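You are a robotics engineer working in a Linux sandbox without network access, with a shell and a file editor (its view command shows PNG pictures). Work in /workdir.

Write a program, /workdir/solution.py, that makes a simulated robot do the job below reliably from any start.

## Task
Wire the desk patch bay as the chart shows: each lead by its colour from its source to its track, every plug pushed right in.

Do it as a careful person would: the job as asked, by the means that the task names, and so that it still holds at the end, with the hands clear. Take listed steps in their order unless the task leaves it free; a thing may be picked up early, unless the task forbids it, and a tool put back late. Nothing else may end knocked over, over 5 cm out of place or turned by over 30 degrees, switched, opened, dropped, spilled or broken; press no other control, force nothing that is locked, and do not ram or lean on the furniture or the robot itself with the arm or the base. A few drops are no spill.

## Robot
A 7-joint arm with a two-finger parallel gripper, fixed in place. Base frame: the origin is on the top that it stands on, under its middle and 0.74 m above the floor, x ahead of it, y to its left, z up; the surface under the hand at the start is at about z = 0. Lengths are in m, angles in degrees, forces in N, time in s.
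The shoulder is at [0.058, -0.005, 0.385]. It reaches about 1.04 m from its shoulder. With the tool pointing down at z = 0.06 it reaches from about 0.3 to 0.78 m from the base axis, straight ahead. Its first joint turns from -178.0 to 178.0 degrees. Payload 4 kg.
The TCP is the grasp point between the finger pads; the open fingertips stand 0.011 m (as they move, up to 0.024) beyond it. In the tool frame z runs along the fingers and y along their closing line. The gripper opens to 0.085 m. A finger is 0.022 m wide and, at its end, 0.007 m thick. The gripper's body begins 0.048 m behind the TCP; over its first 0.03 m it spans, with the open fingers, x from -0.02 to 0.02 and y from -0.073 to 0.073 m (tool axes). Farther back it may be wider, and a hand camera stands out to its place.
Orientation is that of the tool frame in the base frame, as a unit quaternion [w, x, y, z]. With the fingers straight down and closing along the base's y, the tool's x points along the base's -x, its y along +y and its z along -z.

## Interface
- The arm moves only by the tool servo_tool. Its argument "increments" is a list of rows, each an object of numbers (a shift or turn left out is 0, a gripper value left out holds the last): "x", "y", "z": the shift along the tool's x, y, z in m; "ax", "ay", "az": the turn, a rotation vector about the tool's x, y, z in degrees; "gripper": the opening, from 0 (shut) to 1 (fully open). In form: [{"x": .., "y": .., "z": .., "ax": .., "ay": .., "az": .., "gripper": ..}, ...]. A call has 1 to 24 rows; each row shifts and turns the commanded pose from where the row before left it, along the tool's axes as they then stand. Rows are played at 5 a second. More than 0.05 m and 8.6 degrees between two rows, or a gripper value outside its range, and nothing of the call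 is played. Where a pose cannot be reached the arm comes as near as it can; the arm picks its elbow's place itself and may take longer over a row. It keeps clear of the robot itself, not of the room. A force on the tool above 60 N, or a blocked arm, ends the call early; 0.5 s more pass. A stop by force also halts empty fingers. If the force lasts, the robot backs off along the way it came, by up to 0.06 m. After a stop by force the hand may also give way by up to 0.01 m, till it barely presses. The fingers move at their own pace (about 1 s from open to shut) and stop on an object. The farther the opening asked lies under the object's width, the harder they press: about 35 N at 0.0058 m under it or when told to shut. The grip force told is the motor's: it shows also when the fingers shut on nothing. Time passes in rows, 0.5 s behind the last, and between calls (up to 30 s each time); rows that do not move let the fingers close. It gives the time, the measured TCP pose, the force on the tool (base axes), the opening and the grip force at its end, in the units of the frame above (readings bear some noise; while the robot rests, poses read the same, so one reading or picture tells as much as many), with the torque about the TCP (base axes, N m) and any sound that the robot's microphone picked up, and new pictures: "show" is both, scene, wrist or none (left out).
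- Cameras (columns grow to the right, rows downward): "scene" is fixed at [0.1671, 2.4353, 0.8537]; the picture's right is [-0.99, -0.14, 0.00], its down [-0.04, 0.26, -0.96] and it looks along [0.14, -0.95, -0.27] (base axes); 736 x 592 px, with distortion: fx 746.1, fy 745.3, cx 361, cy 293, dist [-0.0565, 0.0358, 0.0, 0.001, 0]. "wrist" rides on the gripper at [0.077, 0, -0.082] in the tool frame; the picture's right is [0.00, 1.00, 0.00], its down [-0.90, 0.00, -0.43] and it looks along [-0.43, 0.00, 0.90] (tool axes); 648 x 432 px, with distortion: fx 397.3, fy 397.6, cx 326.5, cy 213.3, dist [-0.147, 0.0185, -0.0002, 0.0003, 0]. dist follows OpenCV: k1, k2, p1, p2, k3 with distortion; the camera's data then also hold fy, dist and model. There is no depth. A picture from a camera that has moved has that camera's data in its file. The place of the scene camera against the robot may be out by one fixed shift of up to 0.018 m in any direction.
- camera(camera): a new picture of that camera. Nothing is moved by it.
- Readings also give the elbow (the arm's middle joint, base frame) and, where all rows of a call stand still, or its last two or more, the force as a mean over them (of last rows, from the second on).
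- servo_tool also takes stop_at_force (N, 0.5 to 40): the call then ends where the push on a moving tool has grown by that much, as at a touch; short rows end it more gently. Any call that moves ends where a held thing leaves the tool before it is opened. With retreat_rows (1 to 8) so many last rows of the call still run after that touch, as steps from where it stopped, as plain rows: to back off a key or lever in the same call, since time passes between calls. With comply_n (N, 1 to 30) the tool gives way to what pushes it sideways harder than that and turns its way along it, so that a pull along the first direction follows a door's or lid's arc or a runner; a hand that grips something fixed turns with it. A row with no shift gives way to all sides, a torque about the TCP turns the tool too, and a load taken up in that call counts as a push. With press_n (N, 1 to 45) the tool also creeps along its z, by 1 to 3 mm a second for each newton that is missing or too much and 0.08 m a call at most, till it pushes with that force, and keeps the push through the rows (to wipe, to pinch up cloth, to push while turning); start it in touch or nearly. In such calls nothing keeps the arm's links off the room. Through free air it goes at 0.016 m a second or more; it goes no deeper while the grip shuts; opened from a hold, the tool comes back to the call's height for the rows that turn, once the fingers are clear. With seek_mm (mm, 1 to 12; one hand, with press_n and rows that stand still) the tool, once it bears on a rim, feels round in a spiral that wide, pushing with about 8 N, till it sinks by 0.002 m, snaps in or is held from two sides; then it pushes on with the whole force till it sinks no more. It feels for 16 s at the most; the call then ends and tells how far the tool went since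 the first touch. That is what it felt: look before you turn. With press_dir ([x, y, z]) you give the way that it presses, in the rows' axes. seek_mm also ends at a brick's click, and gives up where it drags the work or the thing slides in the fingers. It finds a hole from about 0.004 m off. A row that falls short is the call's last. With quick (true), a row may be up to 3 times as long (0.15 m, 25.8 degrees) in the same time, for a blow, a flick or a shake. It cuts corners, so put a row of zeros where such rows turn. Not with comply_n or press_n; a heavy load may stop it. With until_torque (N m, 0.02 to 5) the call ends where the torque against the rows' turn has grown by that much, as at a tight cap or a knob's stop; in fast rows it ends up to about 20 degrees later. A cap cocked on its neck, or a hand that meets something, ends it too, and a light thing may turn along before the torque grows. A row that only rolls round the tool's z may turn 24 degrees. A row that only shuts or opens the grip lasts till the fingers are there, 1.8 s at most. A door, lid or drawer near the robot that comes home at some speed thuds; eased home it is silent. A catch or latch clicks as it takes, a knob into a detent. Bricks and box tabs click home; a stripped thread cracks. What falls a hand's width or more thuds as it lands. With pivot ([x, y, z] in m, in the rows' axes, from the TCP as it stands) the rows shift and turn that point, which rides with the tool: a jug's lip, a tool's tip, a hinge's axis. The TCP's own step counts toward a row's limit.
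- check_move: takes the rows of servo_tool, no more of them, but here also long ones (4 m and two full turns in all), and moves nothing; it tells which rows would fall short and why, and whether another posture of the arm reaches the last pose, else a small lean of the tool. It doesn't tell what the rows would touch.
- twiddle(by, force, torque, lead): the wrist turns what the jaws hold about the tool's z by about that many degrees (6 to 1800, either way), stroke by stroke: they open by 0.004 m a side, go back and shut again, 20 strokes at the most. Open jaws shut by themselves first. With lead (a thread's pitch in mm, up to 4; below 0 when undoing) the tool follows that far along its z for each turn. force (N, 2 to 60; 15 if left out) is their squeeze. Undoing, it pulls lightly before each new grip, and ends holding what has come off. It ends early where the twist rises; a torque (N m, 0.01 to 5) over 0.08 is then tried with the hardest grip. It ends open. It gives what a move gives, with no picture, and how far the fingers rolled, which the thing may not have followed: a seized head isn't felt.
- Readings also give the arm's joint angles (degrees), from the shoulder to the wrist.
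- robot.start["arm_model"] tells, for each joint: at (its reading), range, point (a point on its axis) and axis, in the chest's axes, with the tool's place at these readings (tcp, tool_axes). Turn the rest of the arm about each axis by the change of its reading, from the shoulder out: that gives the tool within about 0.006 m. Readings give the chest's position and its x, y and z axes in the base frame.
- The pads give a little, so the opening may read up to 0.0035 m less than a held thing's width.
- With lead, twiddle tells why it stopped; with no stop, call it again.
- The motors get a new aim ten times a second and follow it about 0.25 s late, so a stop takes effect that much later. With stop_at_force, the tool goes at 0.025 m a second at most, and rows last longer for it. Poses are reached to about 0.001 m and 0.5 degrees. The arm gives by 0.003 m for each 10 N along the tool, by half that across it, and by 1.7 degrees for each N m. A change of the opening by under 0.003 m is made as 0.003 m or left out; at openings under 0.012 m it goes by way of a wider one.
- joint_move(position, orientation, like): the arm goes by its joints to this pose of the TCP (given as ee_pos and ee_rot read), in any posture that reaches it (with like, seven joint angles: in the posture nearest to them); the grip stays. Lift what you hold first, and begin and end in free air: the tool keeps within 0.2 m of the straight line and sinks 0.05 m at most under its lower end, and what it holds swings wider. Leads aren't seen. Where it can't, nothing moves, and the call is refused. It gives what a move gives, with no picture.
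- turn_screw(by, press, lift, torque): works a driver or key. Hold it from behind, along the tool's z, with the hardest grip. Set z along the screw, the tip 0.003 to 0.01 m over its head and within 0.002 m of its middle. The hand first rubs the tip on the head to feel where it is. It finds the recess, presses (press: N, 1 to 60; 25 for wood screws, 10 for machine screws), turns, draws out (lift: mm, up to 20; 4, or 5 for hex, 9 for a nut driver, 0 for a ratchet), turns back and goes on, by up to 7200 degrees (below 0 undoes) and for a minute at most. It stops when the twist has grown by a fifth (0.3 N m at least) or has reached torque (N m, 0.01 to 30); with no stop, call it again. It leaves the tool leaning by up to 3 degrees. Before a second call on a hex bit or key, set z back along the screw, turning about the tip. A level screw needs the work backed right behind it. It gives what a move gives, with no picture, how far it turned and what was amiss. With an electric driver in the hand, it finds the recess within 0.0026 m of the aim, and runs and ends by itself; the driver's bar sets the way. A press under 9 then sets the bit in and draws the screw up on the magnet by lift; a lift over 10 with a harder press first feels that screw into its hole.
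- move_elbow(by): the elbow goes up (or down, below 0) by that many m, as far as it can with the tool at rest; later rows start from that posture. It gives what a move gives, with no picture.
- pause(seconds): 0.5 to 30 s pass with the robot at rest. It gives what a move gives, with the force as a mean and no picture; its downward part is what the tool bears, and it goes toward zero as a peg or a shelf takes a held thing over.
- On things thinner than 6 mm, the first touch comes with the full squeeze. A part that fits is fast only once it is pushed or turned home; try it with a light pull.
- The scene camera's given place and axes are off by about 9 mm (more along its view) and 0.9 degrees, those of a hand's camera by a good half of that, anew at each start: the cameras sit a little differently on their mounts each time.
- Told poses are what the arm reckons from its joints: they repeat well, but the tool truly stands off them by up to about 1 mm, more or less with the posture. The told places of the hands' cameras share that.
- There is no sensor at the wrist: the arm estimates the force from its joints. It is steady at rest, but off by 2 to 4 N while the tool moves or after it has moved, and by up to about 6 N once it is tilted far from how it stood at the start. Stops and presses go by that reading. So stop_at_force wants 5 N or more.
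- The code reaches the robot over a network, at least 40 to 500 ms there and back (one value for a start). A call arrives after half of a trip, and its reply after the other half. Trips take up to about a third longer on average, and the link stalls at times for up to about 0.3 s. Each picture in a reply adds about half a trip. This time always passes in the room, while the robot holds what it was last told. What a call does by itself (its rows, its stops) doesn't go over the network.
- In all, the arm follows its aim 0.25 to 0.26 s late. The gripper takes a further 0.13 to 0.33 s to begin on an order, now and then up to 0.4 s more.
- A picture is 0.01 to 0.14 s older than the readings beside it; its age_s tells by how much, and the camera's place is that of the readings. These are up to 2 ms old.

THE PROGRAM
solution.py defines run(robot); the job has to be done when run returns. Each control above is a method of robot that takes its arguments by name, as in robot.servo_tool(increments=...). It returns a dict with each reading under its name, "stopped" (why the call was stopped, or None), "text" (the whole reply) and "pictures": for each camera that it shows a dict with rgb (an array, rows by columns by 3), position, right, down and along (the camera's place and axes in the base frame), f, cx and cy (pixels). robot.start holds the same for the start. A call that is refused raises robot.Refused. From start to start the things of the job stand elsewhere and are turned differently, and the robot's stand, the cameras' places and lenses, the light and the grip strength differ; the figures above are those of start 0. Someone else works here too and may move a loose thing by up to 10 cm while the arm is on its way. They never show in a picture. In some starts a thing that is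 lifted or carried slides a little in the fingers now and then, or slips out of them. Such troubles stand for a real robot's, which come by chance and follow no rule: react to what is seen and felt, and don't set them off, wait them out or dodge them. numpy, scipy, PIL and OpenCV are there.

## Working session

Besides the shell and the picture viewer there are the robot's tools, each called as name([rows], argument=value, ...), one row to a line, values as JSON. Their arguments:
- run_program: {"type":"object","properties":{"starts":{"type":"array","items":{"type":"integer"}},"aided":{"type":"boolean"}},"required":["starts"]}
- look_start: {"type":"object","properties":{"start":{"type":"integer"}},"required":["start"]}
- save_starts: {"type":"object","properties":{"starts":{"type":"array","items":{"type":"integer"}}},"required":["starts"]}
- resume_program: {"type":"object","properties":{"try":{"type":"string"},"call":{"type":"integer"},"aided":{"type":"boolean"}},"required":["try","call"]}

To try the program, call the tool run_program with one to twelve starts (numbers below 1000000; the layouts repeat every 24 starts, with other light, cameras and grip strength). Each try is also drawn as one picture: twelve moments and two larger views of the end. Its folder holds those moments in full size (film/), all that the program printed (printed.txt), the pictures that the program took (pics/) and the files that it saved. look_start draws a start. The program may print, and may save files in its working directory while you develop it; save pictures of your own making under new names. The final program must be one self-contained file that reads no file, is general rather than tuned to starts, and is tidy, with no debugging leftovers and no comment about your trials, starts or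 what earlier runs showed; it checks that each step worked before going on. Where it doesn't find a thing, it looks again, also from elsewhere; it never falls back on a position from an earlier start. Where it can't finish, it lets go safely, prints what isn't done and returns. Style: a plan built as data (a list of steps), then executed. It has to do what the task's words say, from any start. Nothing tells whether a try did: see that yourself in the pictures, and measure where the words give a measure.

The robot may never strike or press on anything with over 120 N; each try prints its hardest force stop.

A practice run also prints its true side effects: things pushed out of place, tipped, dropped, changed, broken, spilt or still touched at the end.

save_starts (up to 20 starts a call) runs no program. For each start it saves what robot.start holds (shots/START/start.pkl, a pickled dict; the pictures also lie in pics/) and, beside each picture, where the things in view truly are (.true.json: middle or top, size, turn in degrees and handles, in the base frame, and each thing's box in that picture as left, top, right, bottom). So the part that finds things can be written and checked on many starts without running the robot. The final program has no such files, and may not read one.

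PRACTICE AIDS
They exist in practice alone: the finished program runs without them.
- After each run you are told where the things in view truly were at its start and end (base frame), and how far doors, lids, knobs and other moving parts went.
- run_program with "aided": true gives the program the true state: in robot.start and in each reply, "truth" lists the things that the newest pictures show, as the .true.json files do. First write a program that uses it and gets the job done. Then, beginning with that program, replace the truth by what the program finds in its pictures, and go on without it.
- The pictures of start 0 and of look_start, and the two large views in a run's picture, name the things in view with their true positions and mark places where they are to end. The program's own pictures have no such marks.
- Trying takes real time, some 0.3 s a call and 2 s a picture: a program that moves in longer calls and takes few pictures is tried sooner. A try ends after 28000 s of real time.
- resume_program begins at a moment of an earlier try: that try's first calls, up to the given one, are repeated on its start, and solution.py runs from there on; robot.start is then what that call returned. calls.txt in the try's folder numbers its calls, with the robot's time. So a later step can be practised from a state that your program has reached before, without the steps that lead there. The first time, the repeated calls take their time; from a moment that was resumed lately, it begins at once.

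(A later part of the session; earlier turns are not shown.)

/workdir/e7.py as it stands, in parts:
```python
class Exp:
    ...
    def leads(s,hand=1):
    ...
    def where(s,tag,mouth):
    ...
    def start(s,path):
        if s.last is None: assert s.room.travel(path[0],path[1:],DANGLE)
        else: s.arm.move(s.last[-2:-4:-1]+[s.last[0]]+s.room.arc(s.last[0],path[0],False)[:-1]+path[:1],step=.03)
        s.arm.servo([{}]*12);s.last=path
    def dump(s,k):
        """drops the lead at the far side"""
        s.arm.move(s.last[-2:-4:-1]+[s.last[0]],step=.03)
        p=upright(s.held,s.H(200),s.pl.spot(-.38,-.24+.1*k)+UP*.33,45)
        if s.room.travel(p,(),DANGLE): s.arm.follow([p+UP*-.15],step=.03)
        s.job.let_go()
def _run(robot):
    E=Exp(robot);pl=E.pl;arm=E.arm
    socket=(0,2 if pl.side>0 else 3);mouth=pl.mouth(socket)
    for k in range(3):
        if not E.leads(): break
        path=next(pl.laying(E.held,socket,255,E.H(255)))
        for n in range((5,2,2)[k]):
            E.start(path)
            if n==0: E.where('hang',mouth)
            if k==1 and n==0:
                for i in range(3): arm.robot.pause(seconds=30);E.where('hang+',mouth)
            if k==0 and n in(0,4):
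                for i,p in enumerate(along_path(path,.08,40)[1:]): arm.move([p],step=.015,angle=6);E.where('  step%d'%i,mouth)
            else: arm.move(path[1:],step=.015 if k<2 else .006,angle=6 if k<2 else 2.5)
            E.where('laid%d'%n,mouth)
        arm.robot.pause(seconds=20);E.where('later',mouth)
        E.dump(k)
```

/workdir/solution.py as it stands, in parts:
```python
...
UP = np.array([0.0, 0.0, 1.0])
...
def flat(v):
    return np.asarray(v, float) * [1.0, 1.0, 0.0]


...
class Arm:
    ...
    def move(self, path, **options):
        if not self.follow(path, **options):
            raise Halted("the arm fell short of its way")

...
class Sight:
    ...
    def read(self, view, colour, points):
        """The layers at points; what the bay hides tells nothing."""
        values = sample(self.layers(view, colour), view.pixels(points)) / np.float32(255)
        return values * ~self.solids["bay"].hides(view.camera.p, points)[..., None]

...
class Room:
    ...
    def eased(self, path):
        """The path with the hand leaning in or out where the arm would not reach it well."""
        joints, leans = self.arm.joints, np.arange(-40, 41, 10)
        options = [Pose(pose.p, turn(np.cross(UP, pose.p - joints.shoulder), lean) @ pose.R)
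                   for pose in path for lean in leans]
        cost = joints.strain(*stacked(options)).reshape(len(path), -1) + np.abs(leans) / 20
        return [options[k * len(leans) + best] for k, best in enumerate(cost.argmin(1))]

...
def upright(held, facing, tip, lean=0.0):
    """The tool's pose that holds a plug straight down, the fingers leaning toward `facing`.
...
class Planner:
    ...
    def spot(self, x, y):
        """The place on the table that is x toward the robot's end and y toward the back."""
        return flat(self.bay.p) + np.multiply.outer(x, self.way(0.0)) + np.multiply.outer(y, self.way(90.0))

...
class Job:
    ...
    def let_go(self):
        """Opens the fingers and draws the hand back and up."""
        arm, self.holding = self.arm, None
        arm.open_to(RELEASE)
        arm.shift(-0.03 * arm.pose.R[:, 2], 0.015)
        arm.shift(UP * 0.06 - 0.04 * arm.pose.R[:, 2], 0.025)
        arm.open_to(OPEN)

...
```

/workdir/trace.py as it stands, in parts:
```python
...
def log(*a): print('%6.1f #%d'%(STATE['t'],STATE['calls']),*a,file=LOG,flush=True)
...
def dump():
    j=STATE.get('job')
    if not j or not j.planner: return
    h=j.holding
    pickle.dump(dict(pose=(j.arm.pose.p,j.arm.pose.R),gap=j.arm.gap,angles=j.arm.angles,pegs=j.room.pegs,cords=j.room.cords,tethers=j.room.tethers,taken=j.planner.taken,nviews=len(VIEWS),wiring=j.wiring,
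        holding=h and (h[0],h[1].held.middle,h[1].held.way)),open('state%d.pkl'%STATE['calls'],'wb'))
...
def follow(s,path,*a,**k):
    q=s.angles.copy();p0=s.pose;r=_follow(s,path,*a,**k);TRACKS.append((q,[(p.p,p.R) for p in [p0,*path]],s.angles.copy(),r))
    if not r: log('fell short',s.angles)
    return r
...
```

```bash
cd /workdir && cat src/e_sight.py && cat ev.sh fin.py sv.py && ls runs | tail -5 && ls runs/031* | head -30
```

```text
# ---------------------------------------------------------------- plugs and cables in pictures

# Distances along a plug, from the middle of its barrel toward its tip.
TIP, BARREL, BOOT = 0.0485, 0.0145, -0.0245
PLUG_RADIUS, SHAFT_RADIUS, CABLE_RADIUS = 0.0065, 0.0032, 0.0025
SHAFT = 0.03
# Points round the barrel of a plug that is home, from its socket's mouth.
STANDING = np.array([heading(degrees) * PLUG_RADIUS + UP * z
                     for degrees in range(0, 360, 45) for z in (0.0, TIP + BARREL - SHAFT)])


class Plug:
    """The middle of a plug's barrel, and the way that its tip points."""

    def __init__(self, middle, way, score=1.0):
        self.middle, self.way, self.score = np.asarray(middle, float), unit(way), score

    def at(self, along):
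        return self.middle + np.multiply.outer(along, self.way)

    def moved(self, pose):
        return Plug(pose.out(self.middle), pose.R @ self.way, self.score)


def ramp(x, low, high):
    return np.clip((x - low) / (high - low), 0.0, 1.0)


def table_grey(views, bay):
    """The table's colour round the bay: the measure for white and for brightness."""
    grid = level_grid(bay, np.arange(-0.4, 0.4, 0.01), np.arange(-0.2, 0.15, 0.01), -BAY_HEIGHT)
    rgb = np.concatenate([sample(view.rgb, view.pixels(grid))[view.lens.holds(view.pixels(grid))]
                          for view in views])
    value = rgb.max(1)
    return np.median(rgb[value > 0.6 * np.percentile(value, 75)], 0).astype(np.float32)


class Sight:
    """Finds plugs and cables by their colour in any number of views."""

    # Spots of a plug's outline, as (along, across).
    INSIDE = list(itertools.product((-0.012, -0.006, 0.0, 0.006, 0.0125), (-0.005, 0.0, 0.005)))
    BESIDE = list(itertools.product((-0.01, 0.0, 0.01), (-0.0083, 0.0083)))
    AHEAD = [(0.0175, -0.003), (0.0175, 0.003), (0.027, -0.005), (0.027, 0.005)]
    ON_BOOT = [(-0.018, -0.0015), (-0.018, 0.0015), (-0.021, 0.0)]
    ON_CABLE = list(itertools.product((-0.029, -0.036), (-0.0025, 0.0, 0.0025)))
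    SPOTS = np.array(INSIDE + BESIDE + AHEAD + ON_BOOT + ON_CABLE)
    PARTS = np.cumsum([len(INSIDE), len(BESIDE), len(AHEAD), len(ON_BOOT)])

    def __init__(self, bay, room, grey):
        self.bay, self.solids, self.pegs, self.grey = bay, room.solids, room.pegs, grey
        self.random = np.random.default_rng(0)
        rise = np.linspace(-1, 1, 160)
        self.ways = heading(np.arange(160) * 137.5) * np.sqrt(1 - rise ** 2)[:, None] + np.outer(rise, UP)

    def shadow(self, view, things):
        """A mask of the pixels that these convex sets of points cover."""
        mask = np.zeros(view.grey.shape, np.uint8)
        for points in things:
            pixels = view.pixels(points)
            pixels = pixels[pixels[:, 0] > -1e3]
            if len(pixels) > 2:
                cv2.fillConvexPoly(mask, cv2.convexHull(np.int32(pixels)), 1)
        return cv2.dilate(mask, np.ones((5, 5), np.uint8))

    def layers(self, view, colour):
        """By pixel, as bytes: how well it has the colour, how dark it is, whether it tells anything."""
        if colour not in view.layers:
            rgb = cv2.GaussianBlur(view.rgb, (0, 0), 0.6) / self.grey
            hue, strength, value = cv2.split(cv2.cvtColor(rgb, cv2.COLOR_RGB2HSV))
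            plain = np.float32((strength < 0.2) & (value > 0.5) & (value < 1.45))
            lighter = (value * (cv2.blur(plain, (71, 71)) + 0.02)
                       / (cv2.blur(plain * value, (71, 71)) + 0.02))
            hidden = [self.solids["chart"].edges(0.03)]
            if colour in HUES:
                tint = (ramp(np.abs(wrap(hue - HUES[colour])), *((14, 8) if HUES[colour] < 90 else (40, 25)))
                        * ramp(strength, *((0.25, 0.65) if HUES[colour] < 90 else (0.18, 0.5))) * ramp(value, 0.04, 0.1))
            elif colour == "white":
                tint = ramp(lighter, 1.1, 1.45) * ramp(strength, 0.35, 0.25)
                hidden += [Box((-0.15, y, 0), (0.15, y + 0.016, 0), self.bay).edges(0.03)
                           for y in (-0.062, 0.046)]
                hidden += list(self.bay.out(SOCKETS.reshape(-1, 1, 3) + RING * heading(np.arange(0.0, 360.0, 45.0))))
            else:
                tint = (ramp(lighter, 1.35, 1.25) * ramp(strength, 0.25, 0.18)
                        * ramp(value, 0.25, 0.4))
            hidden += [view.tool.out(box.edges(0.012)) for box in hand_boxes(view.gap)[:8]]
            hidden += [peg[0] + STANDING for peg in self.pegs.values()]
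            valid = 255 - 255 * self.shadow(view, hidden)
            layers = np.dstack([tint, ramp(lighter, 0.75, 0.45), np.ones_like(tint)])
            view.layers[colour] = np.uint8(layers * valid[..., None])
        return view.layers[colour]

    def read(self, view, colour, points):
        """The layers at points; what the bay hides tells nothing."""
        values = sample(self.layers(view, colour), view.pixels(points)) / np.float32(255)
        return values * ~self.solids["bay"].hides(view.camera.p, points)[..., None]

    def scores(self, views, colour, middles, ways):
        """How well plugs at these places and ways match the views, from 0 to about 1."""
        total, weight = 0.0, 0.15
        for view in views:
            across = np.cross(ways, unit(middles - view.camera.p))
            side_on = ramp(np.linalg.norm(across, axis=1), 0.3, 0.75)
            points = (middles[:, None] + self.SPOTS[:, :1] * ways[:, None]
                      + self.SPOTS[:, 1:] * unit(across)[:, None])
            values = sample(self.layers(view, colour), view.pixels(points)) / np.float32(255)
            inside, beside, ahead, boot, cable = np.split(values, self.PARTS, 1)
            seen = inside[..., 2].mean(1) * ~self.solids["bay"].hides(view.camera.p, middles)
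            barrel = inside[..., 0].sum(1) / np.maximum(inside[..., 2].sum(1), 1.0)
            ends = (boot[..., 1].mean(1) + cable[..., 0].reshape(-1, 2, 3).max(2).mean(1)
                    + 1 - ahead[..., 0].mean(1) - boot[..., 0].mean(1)) / 3
            match = (barrel * (1 - 0.8 * beside[..., 0].mean(1))
                     * (side_on * (0.2 + 0.8 * ends) + (1 - side_on) * 0.6))
            total, weight = total + seen * match, weight + seen
        return total / weight

    def ground(self, points):
        return BAY_HEIGHT * (self.solids["bay"].distance(flat(points) + UP * 0.01) < 0)

    def refine(self, views, colour, plug, lying=False):
        """The best match near a plug, free in space or touching the table."""
        middle, way = plug.middle, plug.way
        for spread in 0.003 * 0.7 ** np.arange(7):
            middles = middle + self.random.normal(0, spread, (250, 3))
            ways = unit(way + self.random.normal(0, spread * 60, (250, 3)))
            if lying:
                ways[:, 2] = np.clip(ways[:, 2], -0.16, 0.0)
                middles[:, 2] = PLUG_RADIUS - ways[:, 2] * (TIP - SHAFT)
            scores = self.scores(views, colour, middles, unit(ways))
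            best = np.argsort(-scores)[:20]
            middle, way = middles[best].mean(0), unit(ways[best].mean(0))
        return Plug(middle, way, scores[best].mean())

    def settle(self, views, colour, plug):
        """A refined plug, taken to lie on the table unless the views say otherwise."""
        free = self.refine(views, colour, plug)
        if free.middle[2] > 0.03 or abs(free.way[2]) > 0.7:
            return free
        lying = self.refine(views, colour, free, lying=True)
        return lying if lying.score > free.score - 0.04 else free

    def shows(self, view, colour, plug):
        return self.scores([view], colour, plug.middle[None], plug.way[None])[0] > 0.33

    def seeds(self, views, colour):
        """Places in space where the colour is as thick as a barrel."""
        heights = np.arange(PLUG_RADIUS, 0.2, 0.004)
        ball = np.concatenate([np.eye(3), -np.eye(3)]) * 0.004
        seeds = []
        for view in views:
            depth = cv2.distanceTransform(np.uint8(self.layers(view, colour)[..., 0] > 127), cv2.DIST_L2, 5)
            depth = cv2.GaussianBlur(depth, (0, 0), 1.5)
            peaks = np.argwhere((depth > 1.2) & (depth == ndimage.maximum_filter(depth, 9)))
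            for row, column in peaks:
                places = view.on_level([column, row], heights[:, None])
                radius = depth[row, column] * view.camera.into(places)[:, 2] / view.lens.focal[0]
                places = places[(radius > 0.0033) & (radius < 0.009)]
                if len(places):
                    values = sum(self.read(other, colour, places[:, None] + ball).mean(1) for other in views)
                    fill = values[:, 0] / (values[:, 2] + 0.15) - places[:, 2] / 2
                    seeds.append((fill.max(), places[fill.argmax()]))
        kept = []
        for fill, place in sorted(seeds, key=lambda seed: -seed[0]):
            if fill > 0.35 and all(np.linalg.norm(place - other) > 0.007 for other in kept):
                kept.append(place)
        return kept[:40]

    def plugs(self, views, colour, wanted=lambda place: True):
        """The plugs of a colour, the best match first."""
        guesses = []
        for seed in filter(wanted, self.seeds(views, colour)):
            ways = np.repeat(self.ways, 5, 0)
            middles = seed + ways * np.tile(np.linspace(-0.008, 0.008, 5), len(self.ways))[:, None]
            scores = self.scores(views, colour, middles, ways)
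            for along in (TIP, BOOT):
                ends = middles + ways * along
                scores -= 20 * np.maximum(self.ground(ends) - 0.004 - ends[:, 2], 0)
            guesses.append(Plug(middles[scores.argmax()], ways[scores.argmax()], scores.max()))
        found = []
        for guess in sorted(guesses, key=lambda plug: -plug.score)[:8]:
            if all(np.linalg.norm(guess.middle - plug.middle) > 0.012 for plug in found):
                found.append(self.settle(views, colour, guess))
        found = [plug for plug in found if plug.score > 0.42 and wanted(plug.middle)]
        return sorted(found, key=lambda plug: -plug.score)[:2]

    def bare(self, views, points, but=()):
        """Whether the bare table, or one of the leads `but`, shows at points in the latest view."""
        bare = np.zeros(points.shape[:-1], bool)
        for view in views:
            values = self.read(view, "table", points)
            free = values[..., 0] > 0.5
            for colour in but:
                free |= ndimage.maximum_filter(self.read(view, colour, points)[..., 0], 5) > 0.4
            bare = np.where(values[..., 2] > 0.99, free, bare)
        return bare

    def cable(self, views, colour):
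        """Points of a lead above and round the bay, where most of the views agree."""
        found = [np.zeros((0, 3))]
        for view in views:
            rows, columns = np.nonzero(self.layers(view, colour)[::2, ::2, 0] > 180)
            if len(rows):
                rays = unit(view.rays(2.0 * np.column_stack([columns, rows])))
                points = (view.camera.p + rays * np.arange(0.1, 0.6, 0.003)[:, None, None]).reshape(-1, 3)
                inside = Box((-0.33, -0.25, -BAY_HEIGHT), (0.33, 0.22, 0.22), self.bay).distance(points) < 0
                found.append(points[inside & (self.solids["bay"].distance(points) > 0)])
        points = np.concatenate(found)
        if len(points):
            values = np.array([self.read(view, colour, points) for view in views])
            agree = np.sum(values[..., 0] > 0.4, 0)
            points = points[(agree >= 3) & (agree >= np.sum(values[..., 2] > 0.5, 0) - 1)]
        _, first, counts = np.unique(np.floor(points / 0.008), axis=0, return_index=True, return_counts=True)
        return points[first[counts > 2]]

    def pieces(self, views, colour, plugs):
        """Pieces of a cable that lie on the table, as plugs; the score is best at its middle."""
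        ticks = np.arange(-0.27, 0.27, 0.0015)
        grid = level_grid(level_frame(flat(plugs[0].middle), 0.0), ticks, ticks, CABLE_RADIUS)
        values = np.array([self.read(view, colour, grid) for view in views])
        seen = values[..., 2] > 0.99
        mask = np.all((values[..., 0] > 0.4) | ~seen, 0) & seen.any(0)
        for plug in plugs:
            mask &= Box((-0.012, -0.012, BOOT), (0.012, 0.012, TIP + 0.01),
                        Pose(plug.middle, axes(plug.way, UP + 0.01))).distance(grid) > 0
        parts = ndimage.label(ndimage.maximum_filter(mask, 7))[0]
        tails = np.min([np.linalg.norm(grid - plug.at(BOOT - 0.012), axis=2) for plug in plugs], 0) < 0.015
        points = grid[mask & np.isin(parts, parts[tails])]
        if not len(points):
            return []
        tree, pieces = cKDTree(points), []
        for point in points:
            near = points[tree.query_ball_point(point, 0.013)]
            reach = min(np.linalg.norm(point - plug.at(BOOT)) for plug in plugs)
            if len(near) < 25 or reach < 0.025 or any(np.linalg.norm(point - q.middle) < 0.012 for q in pieces):
                continue
            _, spread, ways = np.linalg.svd(near - near.mean(0), full_matrices=False)
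            if spread[1] < 0.33 * spread[0] and 0.4 < len(near) / 58 < 1.5:
                pieces.append(Plug(near.mean(0), ways[0], min(reach / 0.12, 1.0)))
        return pieces


def edge_match(view, middles, ways):
    """By plug: how sharply the picture changes at the edges of its barrel, and of its shaft.

    The plugs stand upright in the picture. An edge that runs on beside the tip is not the tip's.
    """
    if "slopes" not in view.layers:
        image = cv2.GaussianBlur(np.log(view.rgb + 12), (0, 0), 0.8)
        slopes = [np.linalg.norm(np.gradient(image, axis=k), axis=2) for k in (0, 1)]
        view.layers["slopes"] = [np.float32(slope / (slope + 0.14)) for slope in slopes]
    level, steep = view.layers["slopes"]
    across = unit(np.cross(ways, middles - view.camera.p))
    frames = np.stack([ways, across, np.cross(ways, across)], 1)

    def sharp(slope, along, radius, degrees=(-90.0, 90.0)):
        spots = [(a, radius * np.sin(d), radius * np.cos(d))
                 for a, d in itertools.product(np.atleast_1d(along), np.radians(degrees))]
        return sample(slope, view.pixels(middles[:, None] + np.array(spots) @ frames)).mean(1)

    arc = np.linspace(-1, 1, 7)
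    barrel = (sharp(level, BOOT, 0.0028, 35 * arc)
              + 3 * sharp(level, (-BARREL, BARREL, TIP - SHAFT), PLUG_RADIUS, 60 * arc)
              + sharp(steep, np.linspace(0.009, 0.018, 7), PLUG_RADIUS))
    tip = (sharp(level, TIP - 0.001, 0.0027, 35 * arc) - 0.7 * sharp(level, TIP - 0.0005, 0.0048)
           + (sharp(steep, TIP - 0.0012, 0.0027) + sharp(steep, TIP - 0.0025, 0.0031)) / 2)
    return barrel, sharp(steep, np.linspace(0.022, 0.044, 7), SHAFT_RADIUS) + tip / 2


def in_hand(view, held, doubt):
    """The plug between the pads, in the tool's frame; doubt tells how far it may be from held."""
    frame = np.array([held.way, np.cross(held.way, [0.0, 1.0, 0.0]), [0.0, 1.0, 0.0]])
    usual = np.array([0.003, 0.002, 0.001, 0.07, 0.03]) * doubt

    def plugs(v):
        return held.middle + v[:, :3] @ frame, unit(held.way + v[:, 3:] @ frame[1:])

    def scores(v):
        middles, ways = plugs(v)
        match = sum(edge_match(view, view.tool.out(middles), ways @ view.tool.R.T))
        return match - np.log1p((v / usual) ** 2).sum(1) / 20

    best = np.array(list(itertools.product(np.arange(-0.02, 0.02, 0.0004), np.arange(-0.008, 0.0081, 0.002),
                                           [0.0], np.arange(-0.4, 0.41, 0.04), [0.0])))
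    random = np.random.default_rng(0)
    for spread in 0.75 ** np.arange(10):
        best = best[np.argsort(-scores(best))[:40]]
        steps = random.normal(0, spread, (600, 5)) * [0.0003, 0.001, 0.0003, 0.02, 0.01]
        best = np.concatenate([best, np.repeat(best, 15, 0) + steps])
    best = best[[scores(best).argmax()]]
    return Plug(*(part[0] for part in plugs(best)), scores(best)[0])


def stands_proud(view, mouth):
    """How far the plug between the fingers stands out of its socket, by a picture from the side."""
    shifts = level_grid(Pose(mouth, axes(np.cross(UP, view.tool.R[:, 1]), UP)),
                        np.arange(-0.003, SHAFT, 0.0002), np.arange(-0.002, 0.0021, 0.0005)).reshape(-1, 3)
    match = edge_match(view, shifts + UP * (TIP - SHAFT), np.tile(-UP, (len(shifts), 1)))[0]
    return shifts[match.argmax(), 2] - mouth[2]
#!/bin/bash
# one line per step: failures only
for s in "$@"; do f=$(ls -d runs/*_start$s/log.txt | tail -1); echo == $f
python3 - $f <<'P'
import sys,re
out=[];last=None
for l in open(sys.argv[1]):
    m=re.match(r' *([\d.]+) #(\d+) (.*)',l)
    if not m:
        if 'Error' in l or 'line' in l: out.append('\n'+l.strip()[:150])
        continue
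    n,t=m[2],m[3]
    if re.match(r'> (first_end|second_end|mend)',t): w=t.split();out.append('\n#%s %s %s:'%(n,w[1][0:3],w[2]))
    elif re.match(r'> (fetch|straighten|nudge|pull|sweep|clear)',t): out.append(' '+t.split()[1])
    elif t[0]=="!" and len(t.split())>2:
        msg=t.split(' ',2)[2][:70]
        out.append(' [#%s %s]'%(n,msg))
    elif t.startswith('STOP') and 'force on the tool changed' in t: out.append(' seek')
    elif t.startswith('STOP') and 'it sank' not in t: out.append(' STOP#%s(%s)'%(n,t.split(':',1)[-1][1:40]))
    elif t.startswith('found') and ' D' in t: out.append(' '+re.sub(r'.* h(\d+)\) r(\d+) D(\d+).*',r'r\2D\3h\1',t))
    elif t.startswith('joint_move'): out.append(' J')
    elif t.startswith('SOUND'): out.append(' '+t[:40])
    elif t.startswith('proud'): out.append(' p'+t.split()[1])
seen=set()
for line in ''.join(out).split('\n'):
    k=re.sub(r'#\d+|red|yellow|green|blue|white|orange','',line)
    if '[' in k and k in seen: continue
    seen.add(k)
    if line: print(line)
P
done
# fin.py start... : the most top-down survey view after each step
from sv import *
import re
ims=[]
for s in sys.argv[2:]:
    d,V=views(s,sys.argv[1]);L=open(d+'log.txt').read().split('\n');grp=[];cur=None
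    for l in L:
        if ' proud ' in l: cur=[]
        elif ' view ' in l and cur is not None:
            cur.append(int(l.split(' view ')[1].split()[0]))
            if len(cur)==4: grp.append(cur);cur=None
    for g in grp:
        k=min(g,key=lambda k:V[k]['told'][1][2,2]);ims.append(img(V,k,.6,s+':')[:200])
cv2.imwrite('v/a.png',mont(ims,4))
# sv.py start cols scale views... : montage of the views of the last run of a start
import sys,pickle,cv2,glob,numpy as np
from mont import mont
def views(s,pre=''):
    d=sorted(glob.glob(f'/workdir/runs/{pre}*_start{s}/'))[-1];return d,pickle.load(open(d+'views.pkl','rb'))
def img(V,k,scale,tag=''):
    im=cv2.imdecode(np.frombuffer(V[k]['png'],np.uint8),1)[...,::-1].copy()
    im=cv2.resize(im,None,fx=scale,fy=scale,interpolation=cv2.INTER_AREA);cv2.putText(im,'%s%d'%(tag,k),(3,14),0,.5,(0,255,255),1);return im
if __name__=='__main__':
    cols,scale=int(sys.argv[1]),float(sys.argv[2]);ims=[]
    for a in sys.argv[3:]:
        s,ks=a.split(':');d,V=views(s)
        for k in ks.split(','):
            r=[int(x) for x in k.split('-')]
            ims+=[img(V,i,scale,s+':') for i in range(r[0],r[-1]+1)]
    cv2.imwrite('v/a.png',mont(ims,cols))
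030_start2
030_start5
030_start7
031_start5
031_start7
runs/031_start5:
calls.txt
cords.pkl
film
film.png
log.txt
pics
printed.txt
solution.py
tracks.pkl
views.pkl

runs/031_start7:
calls.txt
cords.pkl
film
film.png
log.txt
pics
printed.txt
solution.py
tracks.pkl
views.pkl
```

```bash
cd /workdir && cat src/d_chart.py | head -60 && grep -h " R " runs/031_start5/log.txt | cut -c1-110 | head -50 && cat t28.py dev.py
```

```text
# ---------------------------------------------------------------- the chart

HUES = {"red": 2.0, "orange": 24.0, "yellow": 48.0, "green": 126.0, "blue": 223.0}
COLOURS = [*HUES, "white"]
CHART_LEAN = Pose(UP * 0.17, turn((1, 0, 0), 60))
DISCS = CHART_LEAN.out(SOCKETS * [0.062 / PITCH, 0.073 / ROW_GAP, 0.0])


def opened(image, width):
    """The image without the bright things that are narrower than width."""
    shape = cv2.MORPH_ELLIPSE if width < 20 else cv2.MORPH_RECT
    return cv2.morphologyEx(image, cv2.MORPH_OPEN, cv2.getStructuringElement(shape, (width, width)))


def find_chart(view, bay):
    """The chart's level frame behind the bay and the pixels of its twelve discs, or None."""
    value = cv2.GaussianBlur(view.rgb.max(2), (0, 0), 0.8)
    spots = (opened(value, 9) > 1.4 * opened(value, 31) + 5).astype(np.uint8)
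    _, _, stats, centres = cv2.connectedComponentsWithStats(spots)
    centres = centres[stats[:, cv2.CC_STAT_AREA] < 900]
    if len(centres) < 12:
        return None
    tree = cKDTree(centres)
    feet = flat(level_grid(bay, np.arange(-0.25, 0.25, 0.006), np.arange(0.15, 0.5, 0.006)))
    feet, best, least = feet.reshape(-1, 3), None, np.inf
    for yaw in bearing(bay.R[:, 0]) + np.arange(-36.0, 37.0, 3.0):
        pixels = view.pixels(feet[:, None, None] + DISCS @ turn(UP, yaw).T)
        misses = np.minimum(tree.query(pixels, distance_upper_bound=14)[0], 14).mean((1, 2))
        if misses.min() < least:
            best, least = [*feet[misses.argmin()], yaw], misses.min()

    def misfit(v):
        pixels = view.pixels(level_frame(v[:3], v[3]).out(DISCS))
        return (pixels - centres[tree.query(pixels)[1]]).ravel()

    fit = least_squares(misfit, best, loss="soft_l1", x_scale="jac")
    if np.abs(fit.fun).max() > 5:
        return None
    frame = level_frame(flat(fit.x[:3]), fit.x[3])
    return frame, centres[tree.query(view.pixels(level_frame(fit.x[:3], fit.x[3]).out(DISCS)))[1]]


def read_chart(view, discs, grey):
    """For each colour its columns (track, source), or None if a disc's colour is unclear."""
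    rgb = sample(cv2.blur(view.rgb, (3, 3)), discs) / grey
    hue, strength, _ = np.moveaxis(cv2.cvtColor(rgb.astype(np.float32), cv2.COLOR_RGB2HSV), -1, 0)
    costs = np.stack([np.abs(wrap(hue - h)) / 20 + (strength < 0.3) for h in HUES.values()]
                     + [strength / 0.3], 1)
    columns = [linear_sum_assignment(cost)[1] for cost in costs]
    if max(cost[range(6), column].max() for cost, column in zip(costs, columns)) > 1:
        return None
    return dict(zip(COLOURS, np.transpose(columns).tolist()))


def chart_solids(frame):
    return {"chart": Box((-0.21, -0.19, -0.02), (0.21, 0.12, 0.003), frame @ CHART_LEAN),
            "easel": Box((-0.16, -0.125, 0.0), (0.16, 0.1, 0.03), frame)}
 123.3 #80 R blue hang r256 D282 z76 h5 t8 m[39, -227, 262]
 126.0 #82 R blue   step0 r252 D285 z36 h350 t13 m[50, -215, 211]
 128.6 #84 R blue   step1 r251 D287 z34 h314 t23 m[67, -203, 185]
 131.3 #86 R blue   step2 r355 D276 z14 h281 t72 m[58, -238, 103]
 134.5 #88 R blue   step3 r356 D277 z13 h269 t72 m[88, -234, 101]
 137.6 #90 R blue   step4 r354 D276 z12 h259 t74 m[91, -229, 104]
 140.3 #92 R blue   step5 r340 D275 z13 h265 t72 m[74, -202, 108]
 142.9 #94 R blue   step6 r280 D268 z16 h258 t68 m[50, -155, 118]
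 145.6 #96 R blue   step7 r185 D223 z22 h196 t55 m[-22, -95, 139]
 147.9 #98 R blue   step8 r183 D224 z16 h194 t67 m[-10, -95, 113]
 148.9 #99 R blue laid0 r183 D224 z16 h194 t67 m[-10, -95, 113]
 171.6 #107 R blue laid1 r225 D250 z10 h235 t78 m[15, -101, 95]
 193.4 #115 R blue laid2 r234 D253 z7 h241 t83 m[15, -101, 85]
 215.2 #123 R blue laid3 r232 D252 z7 h239 t83 m[15, -101, 84]
 228.1 #129 R blue   step0 r250 D285 z35 h351 t18 m[49, -206, 204]
 230.8 #131 R blue   step1 r321 D280 z22 h315 t56 m[56, -222, 147]
 233.4 #133 R blue   step2 r351 D279 z8 h278 t82 m[56, -228, 88]
 236.5 #135 R blue   step3 r354 D280 z8 h268 t82 m[90, -223, 86]
 239.6 #137 R blue   step4 r354 D280 z8 h262 t82 m[95, -217, 87]
 242.2 #139 R blue   step5 r350 D279 z8 h269 t81 m[78, -199, 90]
 245.0 #141 R blue   step6 r298 D272 z10 h269 t78 m[52, -157, 98]
 247.7 #143 R blue   step7 r237 D254 z13 h250 t74 m[10, -106, 110]
 250.0 #145 R blue   step8 r236 D254 z7 h242 t83 m[17, -104, 82]
 251.0 #146 R blue laid4 r236 D254 z7 h242 t83 m[17, -104, 82]
 272.7 #148 R blue later r236 D254 z7 h242 t83 m[17, -104, 82]
 320.2 #178 R yellow hang r259 D284 z83 h355 t6 m[49, -228, 268]
 351.9 #180 R yellow hang+ r259 D284 z83 h355 t6 m[49, -228, 268]
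 383.5 #182 R yellow hang+ r259 D284 z83 h355 t6 m[49, -228, 268]
 415.2 #184 R yellow hang+ r259 D284 z83 h355 t6 m[49, -228, 267]
 426.8 #188 R yellow laid0 r99 D250 z27 h73 t44 m[-65, -39, 147]
 448.7 #196 R yellow laid1 r46 D284 z20 h93 t60 m[-61, -48, 126]
 470.4 #198 R yellow later r46 D284 z20 h93 t60 m[-61, -48, 126]
 524.1 #233 R white hang r254 D284 z76 h4 t6 m[44, -226, 264]
 549.7 #239 R white laid0 r249 D280 z26 h146 t64 m[7, -116, 136]
 584.8 #249 R white laid1 r266 D273 z22 h272 t79 m[35, -105, 99]
 606.5 #251 R white later r266 D273 z22 h272 t79 m[35, -105, 99]
# offline planner test on layouts
from dev import *
import sys
L=pickle.load(open('layouts.pkl','rb'))
W=dict(red=(2,0),yellow=(0,1),green=(4,2),blue=(1,3),white=(5,4),orange=(3,5))
deg=lambda s,v:round(bearing(v@s.bay.R*[s.side,1,1])%360)
def setup(s):
    l=L[s];st=pickle.load(open(f'shots/{s}/start.pkl','rb'))
    class R: start=st
    arm=Arm(R);room=Room(arm);bay=Pose(*l['bay']);room.solids.update(chart_solids(Pose(*l['chart'])));room.add_bay(bay)
    sight=Sight(bay,room,np.ones(3));pl=Planner(room,sight);pl.taken=np.zeros((300,300),bool)
    g=level_grid(bay,np.arange(-.75,.75,.005),np.arange(-.75,.75,.005),-.03);loc=bay.into(g)
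    pl.taken=(room.solids['bay'].distance(g)<0)|(loc[...,1]<-.36)|(loc[...,1]>.2)
    return l,arm,room,pl
def arch(a,b):
    t=np.linspace(0,np.pi,40)[:,None];return a+(b-a)*(1-np.cos(t))/2+UP*(.043+.105*np.sin(t)**.6)
def upieces(ps):
    a,b=ps;w=unit(a.way+b.way);m=(a.middle+b.middle)/2;h=(b.middle-a.middle)/2;r=np.linalg.norm(h);o=[]
    for s in (1,-1):
        for d in (.06,.09,.12): o.append(Plug(flat(m+s*h-w*d)+UP*.0025,w,min((d-.025)/.12,1)))
    for t in np.radians((30,60,90,120,150)): o.append(Plug(flat(m-w*.14+h*np.cos(t)-w*r*np.sin(t))+UP*.0025,-h*np.sin(t)-w*r*np.cos(t),1.))
    return o
if __name__=='__main__':
 for s in map(int,sys.argv[1:]):
    l,arm,room,pl=setup(s);t0=time.time();print('==',s)
    ends=lambda c:sorted(zip((0,1),W[c]),key=pl.nearness,reverse=True)
    for c in sorted(W,key=lambda c:pl.nearness(ends(c)[0])):
        a,b=ends(c);ps=[Plug(*p) for p in l['plugs'][c]];out='%6s'%c
        fit=pl.leading(ps,[]);gs=[g for p in fit for g in pl.plug_grips(p,())]
        P=sorted([(g.cost+p[0]+abs(g.angle-38)/30,g,p) for g in gs[:6] if g.cost<5 for p in pl.to_first((a,b),g.angle)[:1]],key=lambda x:x[0])
        if P: out+=' direct g%.1f a%d %s'%(P[0][1].cost,P[0][1].angle,'ok' if room.onward(P[0][1],P[0][2][3]) else 'SWING')
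        elif len(ps)==2:
            G=pl.any_grips(ps,upieces(ps),())
            if G:
                la=pl.lanes(G[0]);e=pl.bay.into(la[0][2].p)*[pl.side,1,1] if la else np.zeros(3)
                out+=' fetch%s g%.1f a%d->(%.2f %.2f) %s'%('C'*(G[0].radius<.004),G[0].cost,G[0].angle,e[0],e[1],'ok' if la and room.onward(G[0],la[0]) else 'SWING')
            else: out+=' UNREACHABLE'
        F=pl.to_first((a,b),P[0][1].angle if P else 35)
        out+=' | 1st '+(' %.1f d%d f%d v%d'%(F[0][0],deg(pl,F[0][1].way)+8,deg(pl,F[0][2]),len(F[0][3])-6) if F else 'NONE')
        room.pegs[a]=pl.mouth(a)+np.outer([0.0, 0.009, 0.018, 0.03, 0.043], UP);pl.known.clear()
        S=pl.to_second(F[0][1] if F else pl.rest(a,255),(),(a,b))
        out+=' | 2nd '+(' %.1f a%d f%d z%.2f'%(S[0][0],S[0][1].angle,bearing(S[0][2]@pl.bay.R*[pl.side,1,1])%360,S[0][3][3].p[2]) if S else 'NONE')
        room.pegs[b]=pl.mouth(b)+np.outer([0.0, 0.009, 0.018, 0.03, 0.043], UP);room.cords[c]=arch(pl.mouth(a),pl.mouth(b));pl.known.clear()
        print(out,'%.0fs'%(time.time()-t0),flush=True)
from core import *
import pickle,glob,os,time
from mont import mont
np.set_printoptions(precision=4,suppress=True,linewidth=170)
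def lastrun(k=-1): return sorted(glob.glob('/workdir/runs/*/'))[k]
def startof(d): return int(d.rstrip('/').split('start')[-1].split('_')[0])
def load(d,err=None):
    s=pickle.load(open(f'/workdir/shots/{startof(d)%24}/start.pkl','rb'))
    class R: start=s
    arm=Arm(R);V=[]
    for x in pickle.load(open(d+'views.pkl','rb')):
        v=View.__new__(View);v.lens=arm.lens;v.told=Pose(*x['told']);v.tool=Pose(*x['tool']);v.gap=x['gap'];v.image=x['rgb'] if 'rgb' in x else cv2.imdecode(np.frombuffer(x['png'],np.uint8),1);v.grey=v.rgb.mean(2);v.layers={};V.append(v)
    return arm,V
def tri(vs,px):
    A=np.zeros((3,3));b=np.zeros(3)
    for v,p in zip(vs,px):
        r=unit(v.rays(np.array(p,float)));M=np.eye(3)-np.outer(r,r);A+=M;b+=M@v.camera.p
    return np.linalg.solve(A,b)
def bgr(v): return v.rgb[...,::-1].astype(np.uint8).copy()
def world(d,first=3):
    """rebuilds calibration, sight, planner from a run's views"""
    arm,V=load(d)
    import re
    L=open(d+'log.txt').read()
    idx=lambda name:int(re.search(r'view (\d+)',L[L.index('> '+name):]).group(1))
    a,b=idx('measure_the_bay'),idx('survey_the_table')
    fr=[f for f in map(find_bay,V[:a]) if f][0]
    fr=facing_front(calibrate(arm.lens,V[:a],fr)[0],V[:a])
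    ch=find_chart(V[a-1],fr)
    if not ch or not read_chart(V[a-1],ch[1],table_grey(V[:a],fr)): fr=Pose(fr.p,turn(UP,180)@fr.R);ch=find_chart(V[a-1],fr);print('flipped',d)
    grey=table_grey(V[:a],fr)
    fr,n=calibrate(arm.lens,V[a:b],fr)
    room=Room(arm);room.solids.update(chart_solids(ch[0]));room.add_bay(fr)
    sight=Sight(fr,room,grey);room.front=-fr.R[:,1]
    return arm,V,room,sight,Planner(room,sight)
def lastof(s,pre=''): return sorted(glob.glob(f'/workdir/runs/{pre}*_start{s}/'))[-1]
def state(d,n):
    arm,V,room,sight,pl=world(d)
    S=pickle.load(open(d+'state%d.pkl'%n,'rb'))
    arm.pose=Pose(*S['pose']);arm.gap=S['gap'];arm.angles=S['angles'];room.pegs.update(S['pegs']);room.tethers=S['tethers'];room.cords=S['cords'];pl.taken=S['taken']
    return arm,V[:S['nviews']],room,sight,pl,S
```

View /workdir/start0/pics/000_scene.png

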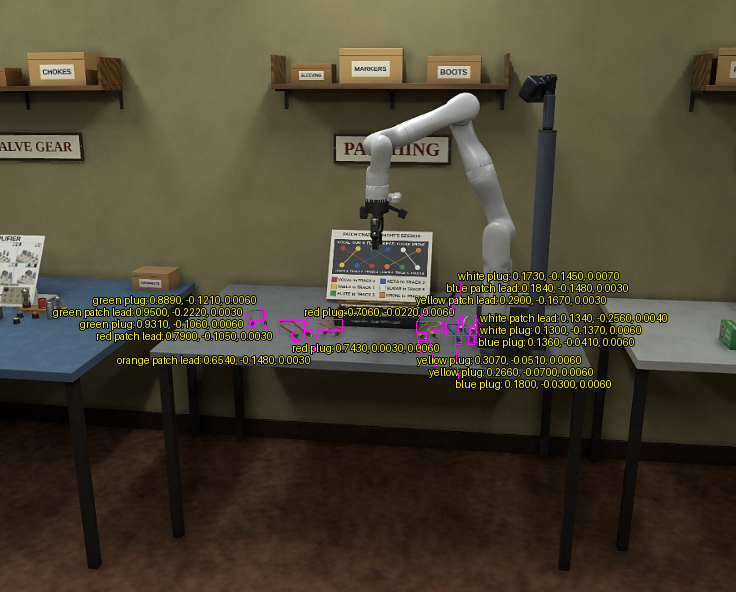

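```bash
cd /workdir && which gcc cc; python3 - <<'P'
s=open('e7.py').read()
head=s[:s.index('def _run(robot):')]
head=head.replace("s.pl.spot(-.38,-.24+.1*k)","s.pl.spot(-.36,.0+.04*k)")
open('e8.py','w').write(head+'''
def lay(E,mouth,h,D,F0,F1,r0,z,lean):
    H,held=E.H,E.held
    over=flat(mouth)+H(D)*r0-.083*H(F0-h*73)
    down=E.room.eased([upright(held,H(F0),over+UP*zz,45) for zz in (.32,.25,z)])
    mid=[upright(held,H(F0+(F1-F0)*a),over+(flat(mouth)-over)*b+UP*zz,l) for a,b,zz,l in ((.5,.45,z*.5+.035,lean),(1,.9,.06,lean*.6))]
    return down+mid+[upright(held,H(F1),mouth+UP*.008)]
def _run(robot):
    E=Exp(robot);pl=E.pl;arm=E.arm
    col=lambda c:c if pl.side>0 else 5-c
    pick=int(robot.start['ee_pos'][0]*1e4)%3
    for k in range(3):
        h=(1,-1)[(k+pick)%2]
        if not E.leads(h): break
        mouth=pl.mouth((0,col(2)) if h>0 else (1,col(3)))
        VV=[(260,385,255,.29,.09,40),(260,385,225,.29,.09,40),(260,385,195,.29,.09,40)] if h>0 else [(265,180,235,.29,.09,40),(265,180,265,.29,.09,40),(265,180,295,.29,.09,40)]
        VV=VV[pick:]+VV[:pick]
        for n,v in enumerate(VV+VV[:1]):
            path=lay(E,mouth,h,*v)
            try:
                E.start(path)
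                if n in(0,3): E.where('hang',mouth)
                if n==0:
                    for i,p in enumerate(path[2:-1]): arm.move([p],step=.015,angle=6);E.where('  step%d'%i,mouth)
                    arm.move(path[-1:],step=.015,angle=6)
                else: arm.move(path[1:],step=.015,angle=6)
                E.where('laid h%d F%d'%(h,v[2]),mouth)
            except (Halted,AssertionError) as e: log('R failed',v,e);E.last=None;arm.follow([arm.pose+UP*.2])
        if E.last: E.dump(k)
        else: E.job.let_go()
''')
P
./build.sh trace.py e8.py && python3 -c "import ast;ast.parse(open('solution.py').read())"; grep -n "TRACK, SOURCE\|SOURCE =" src/c_bay.py
```

```text
8:TRACK, SOURCE = 0, 1
10:                    for row in (TRACK, SOURCE)])which: no gcc in (/usr/local/sbin:/usr/local/bin:/usr/sbin:/usr/bin:/sbin:/bin)
which: no cc in (/usr/local/sbin:/usr/local/bin:/usr/sbin:/usr/bin:/sbin:/bin)
```

run_program(starts=[2,4,5,7], aided=true)

```text
start 2: the program ran to its end; ended at 550 s after 278 calls; force stops 0; side effects: none; picture: runs/032_start2/film.png
truly, at the start (base frame, m): red patch lead middle [0.39, 0.154, 0.005]; red plug middle [0.272, 0.158, 0.006], turned -81.0 degrees; red plug middle [0.278, 0.119, 0.007], turned -81.0 degrees; yellow patch lead middle [0.688, -0.288, 0.003]; yellow plug middle [0.57, -0.287, 0.006], turned -80.0 degrees; yellow plug middle [0.578, -0.331, 0.006], turned -80.0 degrees; green patch lead middle [0.334, 0.239, 0.003]; green plug middle [0.216, 0.246, 0.006], turned -82.0 degrees; green plug middle [0.222, 0.202, 0.006], turned -82.0 degrees; blue patch lead middle [0.803, -0.395, 0.003]; blue plug middle [0.698, -0.45, 0.006], turned -52.0 degrees; blue plug middle [0.726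, -0.485, 0.006], turned -52.0 degrees; white patch lead middle [0.802, -0.229, 0.004]; white plug middle [0.71, -0.301, 0.008], turned -39.0 degrees; white plug middle [0.74, -0.331, 0.006], turned -42.0 degrees; orange patch lead middle [0.384, 0.116, 0.003]
truly, at the end (base frame, m): red patch lead middle [0.534, -0.238, 0.059]; red plug middle [0.428, -0.225, 0.017], turned 15.0 degrees; red plug middle [0.456, -0.292, 0.008], turned -17.0 degrees; yellow patch lead middle [0.688, -0.288, 0.003]; yellow plug middle [0.57, -0.287, 0.006], turned -80.0 degrees; yellow plug middle [0.578, -0.331, 0.007], turned -79.0 degrees; green patch lead middle [0.463, -0.223, 0.017]; green plug middle [0.357, -0.261, 0.006], turned -67.0 degrees; green plug middle [0.417, -0.318, 0.006], turned 171.0 degrees; blue patch lead middle [0.803, -0.395, 0.003]; blue plug middle [0.698, -0.45, 0.006], turned -52.0 degrees; blue plug middle [0.726, -0.485, 0.006], turned -52.0 degrees; white patch lead middle [0.802, -0.229, 0.004]; white plug middle [0.71, -0.301, 0.008], turned -40.0 degrees; white plug middle [0.74, -0.331, 0.006], turned -42.0 degrees; orange patch lead middle [0.409, -0.19, 0.025]

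start 4: the program ran to its end; ended at 549 s after 265 calls; force stops 0; side effects: none; picture: runs/032_start4/film.png
truly, at the start (base frame, m): red patch lead middle [0.755, 0.265, 0.003]; red plug middle [0.718, 0.378, 0.006], turned -150.0 degrees; red plug middle [0.679, 0.356, 0.006], turned -151.0 degrees; yellow patch lead middle [0.349, 0.032, 0.025]; yellow plug middle [0.27, 0.112, 0.006], turned -124.0 degrees; yellow plug middle [0.246, 0.074, 0.007], turned -124.0 degrees; green patch lead middle [0.902, 0.33, 0.003]; green plug middle [0.831, 0.424, 0.006], turned -131.0 degrees; green plug middle [0.801, 0.391, 0.006], turned -131.0 degrees; blue plug middle [0.233, -0.284, 0.006], turned -120.0 degrees; white patch lead middle [0.424, -0.178, 0.003]; white plug middle [0.317, -0.129, 0.006], turned -103.0 degrees; orange patch lead middle [0.513, 0.189, 0.024]; orange plug middle [0.552, 0.293, 0.007], turned -166.0 degrees; orange plug middle [0.508, 0.28, 0.007], turned -162.0 degrees
truly, at the end (base frame, m): red patch lead middle [0.755, 0.265, 0.003]; red plug middle [0.718, 0.378, 0.006], turned -150.0 degrees; red plug middle [0.679, 0.356, 0.006], turned -151.0 degrees; yellow patch lead middle [0.47, 0.252, 0.027]; yellow plug middle [0.408, 0.344, 0.006], turned -150.0 degrees; yellow plug middle [0.367, 0.244, 0.007], turned 120.0 degrees; green patch lead middle [0.902, 0.33, 0.003]; green plug middle [0.831, 0.424, 0.006], turned -131.0 degrees; green plug middle [0.801, 0.391, 0.006], turned -131.0 degrees; blue patch lead middle [0.48, 0.235, 0.023]; blue plug middle [0.407, 0.304, 0.007], turned 2.0 degrees; blue plug middle [0.38, 0.282, 0.007], turned 149.0 degrees; white patch lead middle [0.435, 0.2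, 0.03]; white plug middle [0.442, 0.3, 0.012], turned -71.0 degrees; white plug middle [0.356, 0.282, 0.01], turned -27.0 degrees; orange patch lead middle [0.511, 0.186, 0.023]

start 5: the program ran to its end; ended at 521 s after 269 calls; force stops 0; side effects: none; picture: runs/032_start5/film.png
truly, at the start (base frame, m): red patch lead middle [0.822, 0.286, 0.005]; red plug middle [0.775, 0.397, 0.007], turned -147.0 degrees; red plug middle [0.726, 0.356, 0.006], turned -138.0 degrees; yellow patch lead middle [0.322, -0.034, 0.003]; yellow plug middle [0.314, 0.084, 0.006], turned -165.0 degrees; yellow plug middle [0.27, 0.072, 0.006], turned -165.0 degrees; green patch lead middle [0.788, 0.384, 0.003]; green plug middle [0.711, 0.474, 0.006], turned -128.0 degrees; green plug middle [0.683, 0.439, 0.006], turned -129.0 degrees; blue patch lead middle [0.325, -0.198, 0.003]; white patch lead middle [0.464, -0.183, 0.003]; white plug middle [0.365, -0.118, 0.006], turned -112.0 degrees; white plug middle [0.348, -0.16, 0.006], turned -112.0 degrees; orange patch lead middle [0.673, 0.267, 0.005]; orange plug middle [0.62, 0.318, 0.007], turned -170.0 degrees; orange plug middle [0.575, 0.317, 0.007], turned -167.0 degrees
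truly, at the end (base frame, m): red patch lead middle [0.822, 0.286, 0.005]; red plug middle [0.775, 0.397, 0.007], turned -147.0 degrees; red plug middle [0.726, 0.356, 0.006], turned -138.0 degrees; yellow patch lead middle [0.441, 0.23, 0.009]; yellow plug middle [0.385, 0.32, 0.032], turned 23.0 degrees; yellow plug middle [0.373, 0.317, 0.006], turned 49.0 degrees; green patch lead middle [0.788, 0.384, 0.003]; green plug middle [0.711, 0.474, 0.006], turned -128.0 degrees; green plug middle [0.683, 0.439, 0.007], turned -128.0 degrees; blue patch lead middle [0.577, 0.296, 0.025]; blue plug middle [0.469, 0.304, 0.007], turned 86.0 degrees; blue plug middle [0.473, 0.258, 0.007], turned 131.0 degrees; white patch lead middle [0.531, 0.281, 0.023]; white plug middle [0.427, 0.324, 0.009], turned 89.0 degrees; white plug middle [0.434, 0.252, 0.019], turned 154.0 degrees; orange patch lead middle [0.672, 0.267, 0.005]

start 7: the program ran to its end; ended at 504 s after 291 calls; force stops 0; side effects: none; picture: runs/032_start7/film.png
truly, at the start (base frame, m): red patch lead middle [0.625, 0.416, 0.003]; red plug middle [0.57, 0.52, 0.006], turned -141.0 degrees; red plug middle [0.535, 0.492, 0.006], turned -141.0 degrees; yellow patch lead middle [0.299, 0.085, 0.003]; yellow plug middle [0.22, 0.174, 0.006], turned -125.0 degrees; green patch lead middle [0.801, 0.389, 0.003]; green plug middle [0.754, 0.498, 0.006], turned -145.0 degrees; green plug middle [0.717, 0.472, 0.006], turned -145.0 degrees; white plug middle [0.277, -0.004, 0.007], turned -141.0 degrees; orange patch lead middle [0.645, 0.317, 0.003]; orange plug middle [0.581, 0.406, 0.006], turned -146.0 degrees; orange plug middle [0.544, 0.381, 0.006], turned -146.0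 degrees
truly, at the end (base frame, m): red patch lead middle [0.625, 0.416, 0.003]; red plug middle [0.57, 0.52, 0.006], turned -141.0 degrees; red plug middle [0.535, 0.492, 0.006], turned -141.0 degrees; yellow patch lead middle [0.441, 0.267, 0.021]; yellow plug middle [0.338, 0.214, 0.007], turned 122.0 degrees; yellow plug middle [0.35, 0.206, 0.007], turned -147.0 degrees; green patch lead middle [0.801, 0.389, 0.003]; green plug middle [0.754, 0.498, 0.006], turned -145.0 degrees; green plug middle [0.717, 0.472, 0.006], turned -145.0 degrees; blue patch lead middle [0.511, 0.375, 0.022]; blue plug middle [0.402, 0.392, 0.007], turned 74.0 degrees; blue plug middle [0.419, 0.348, 0.007], turned 152.0 degrees; white patch lead middle [0.384, 0.435, 0.017]; white plug middle [0.443, 0.326, 0.01], turned -172.0 degrees; white plug middle [0.367, 0.321, 0.007], turned -166.0 degrees; orange patch lead middle [0.645, 0.317, 0.003]
```

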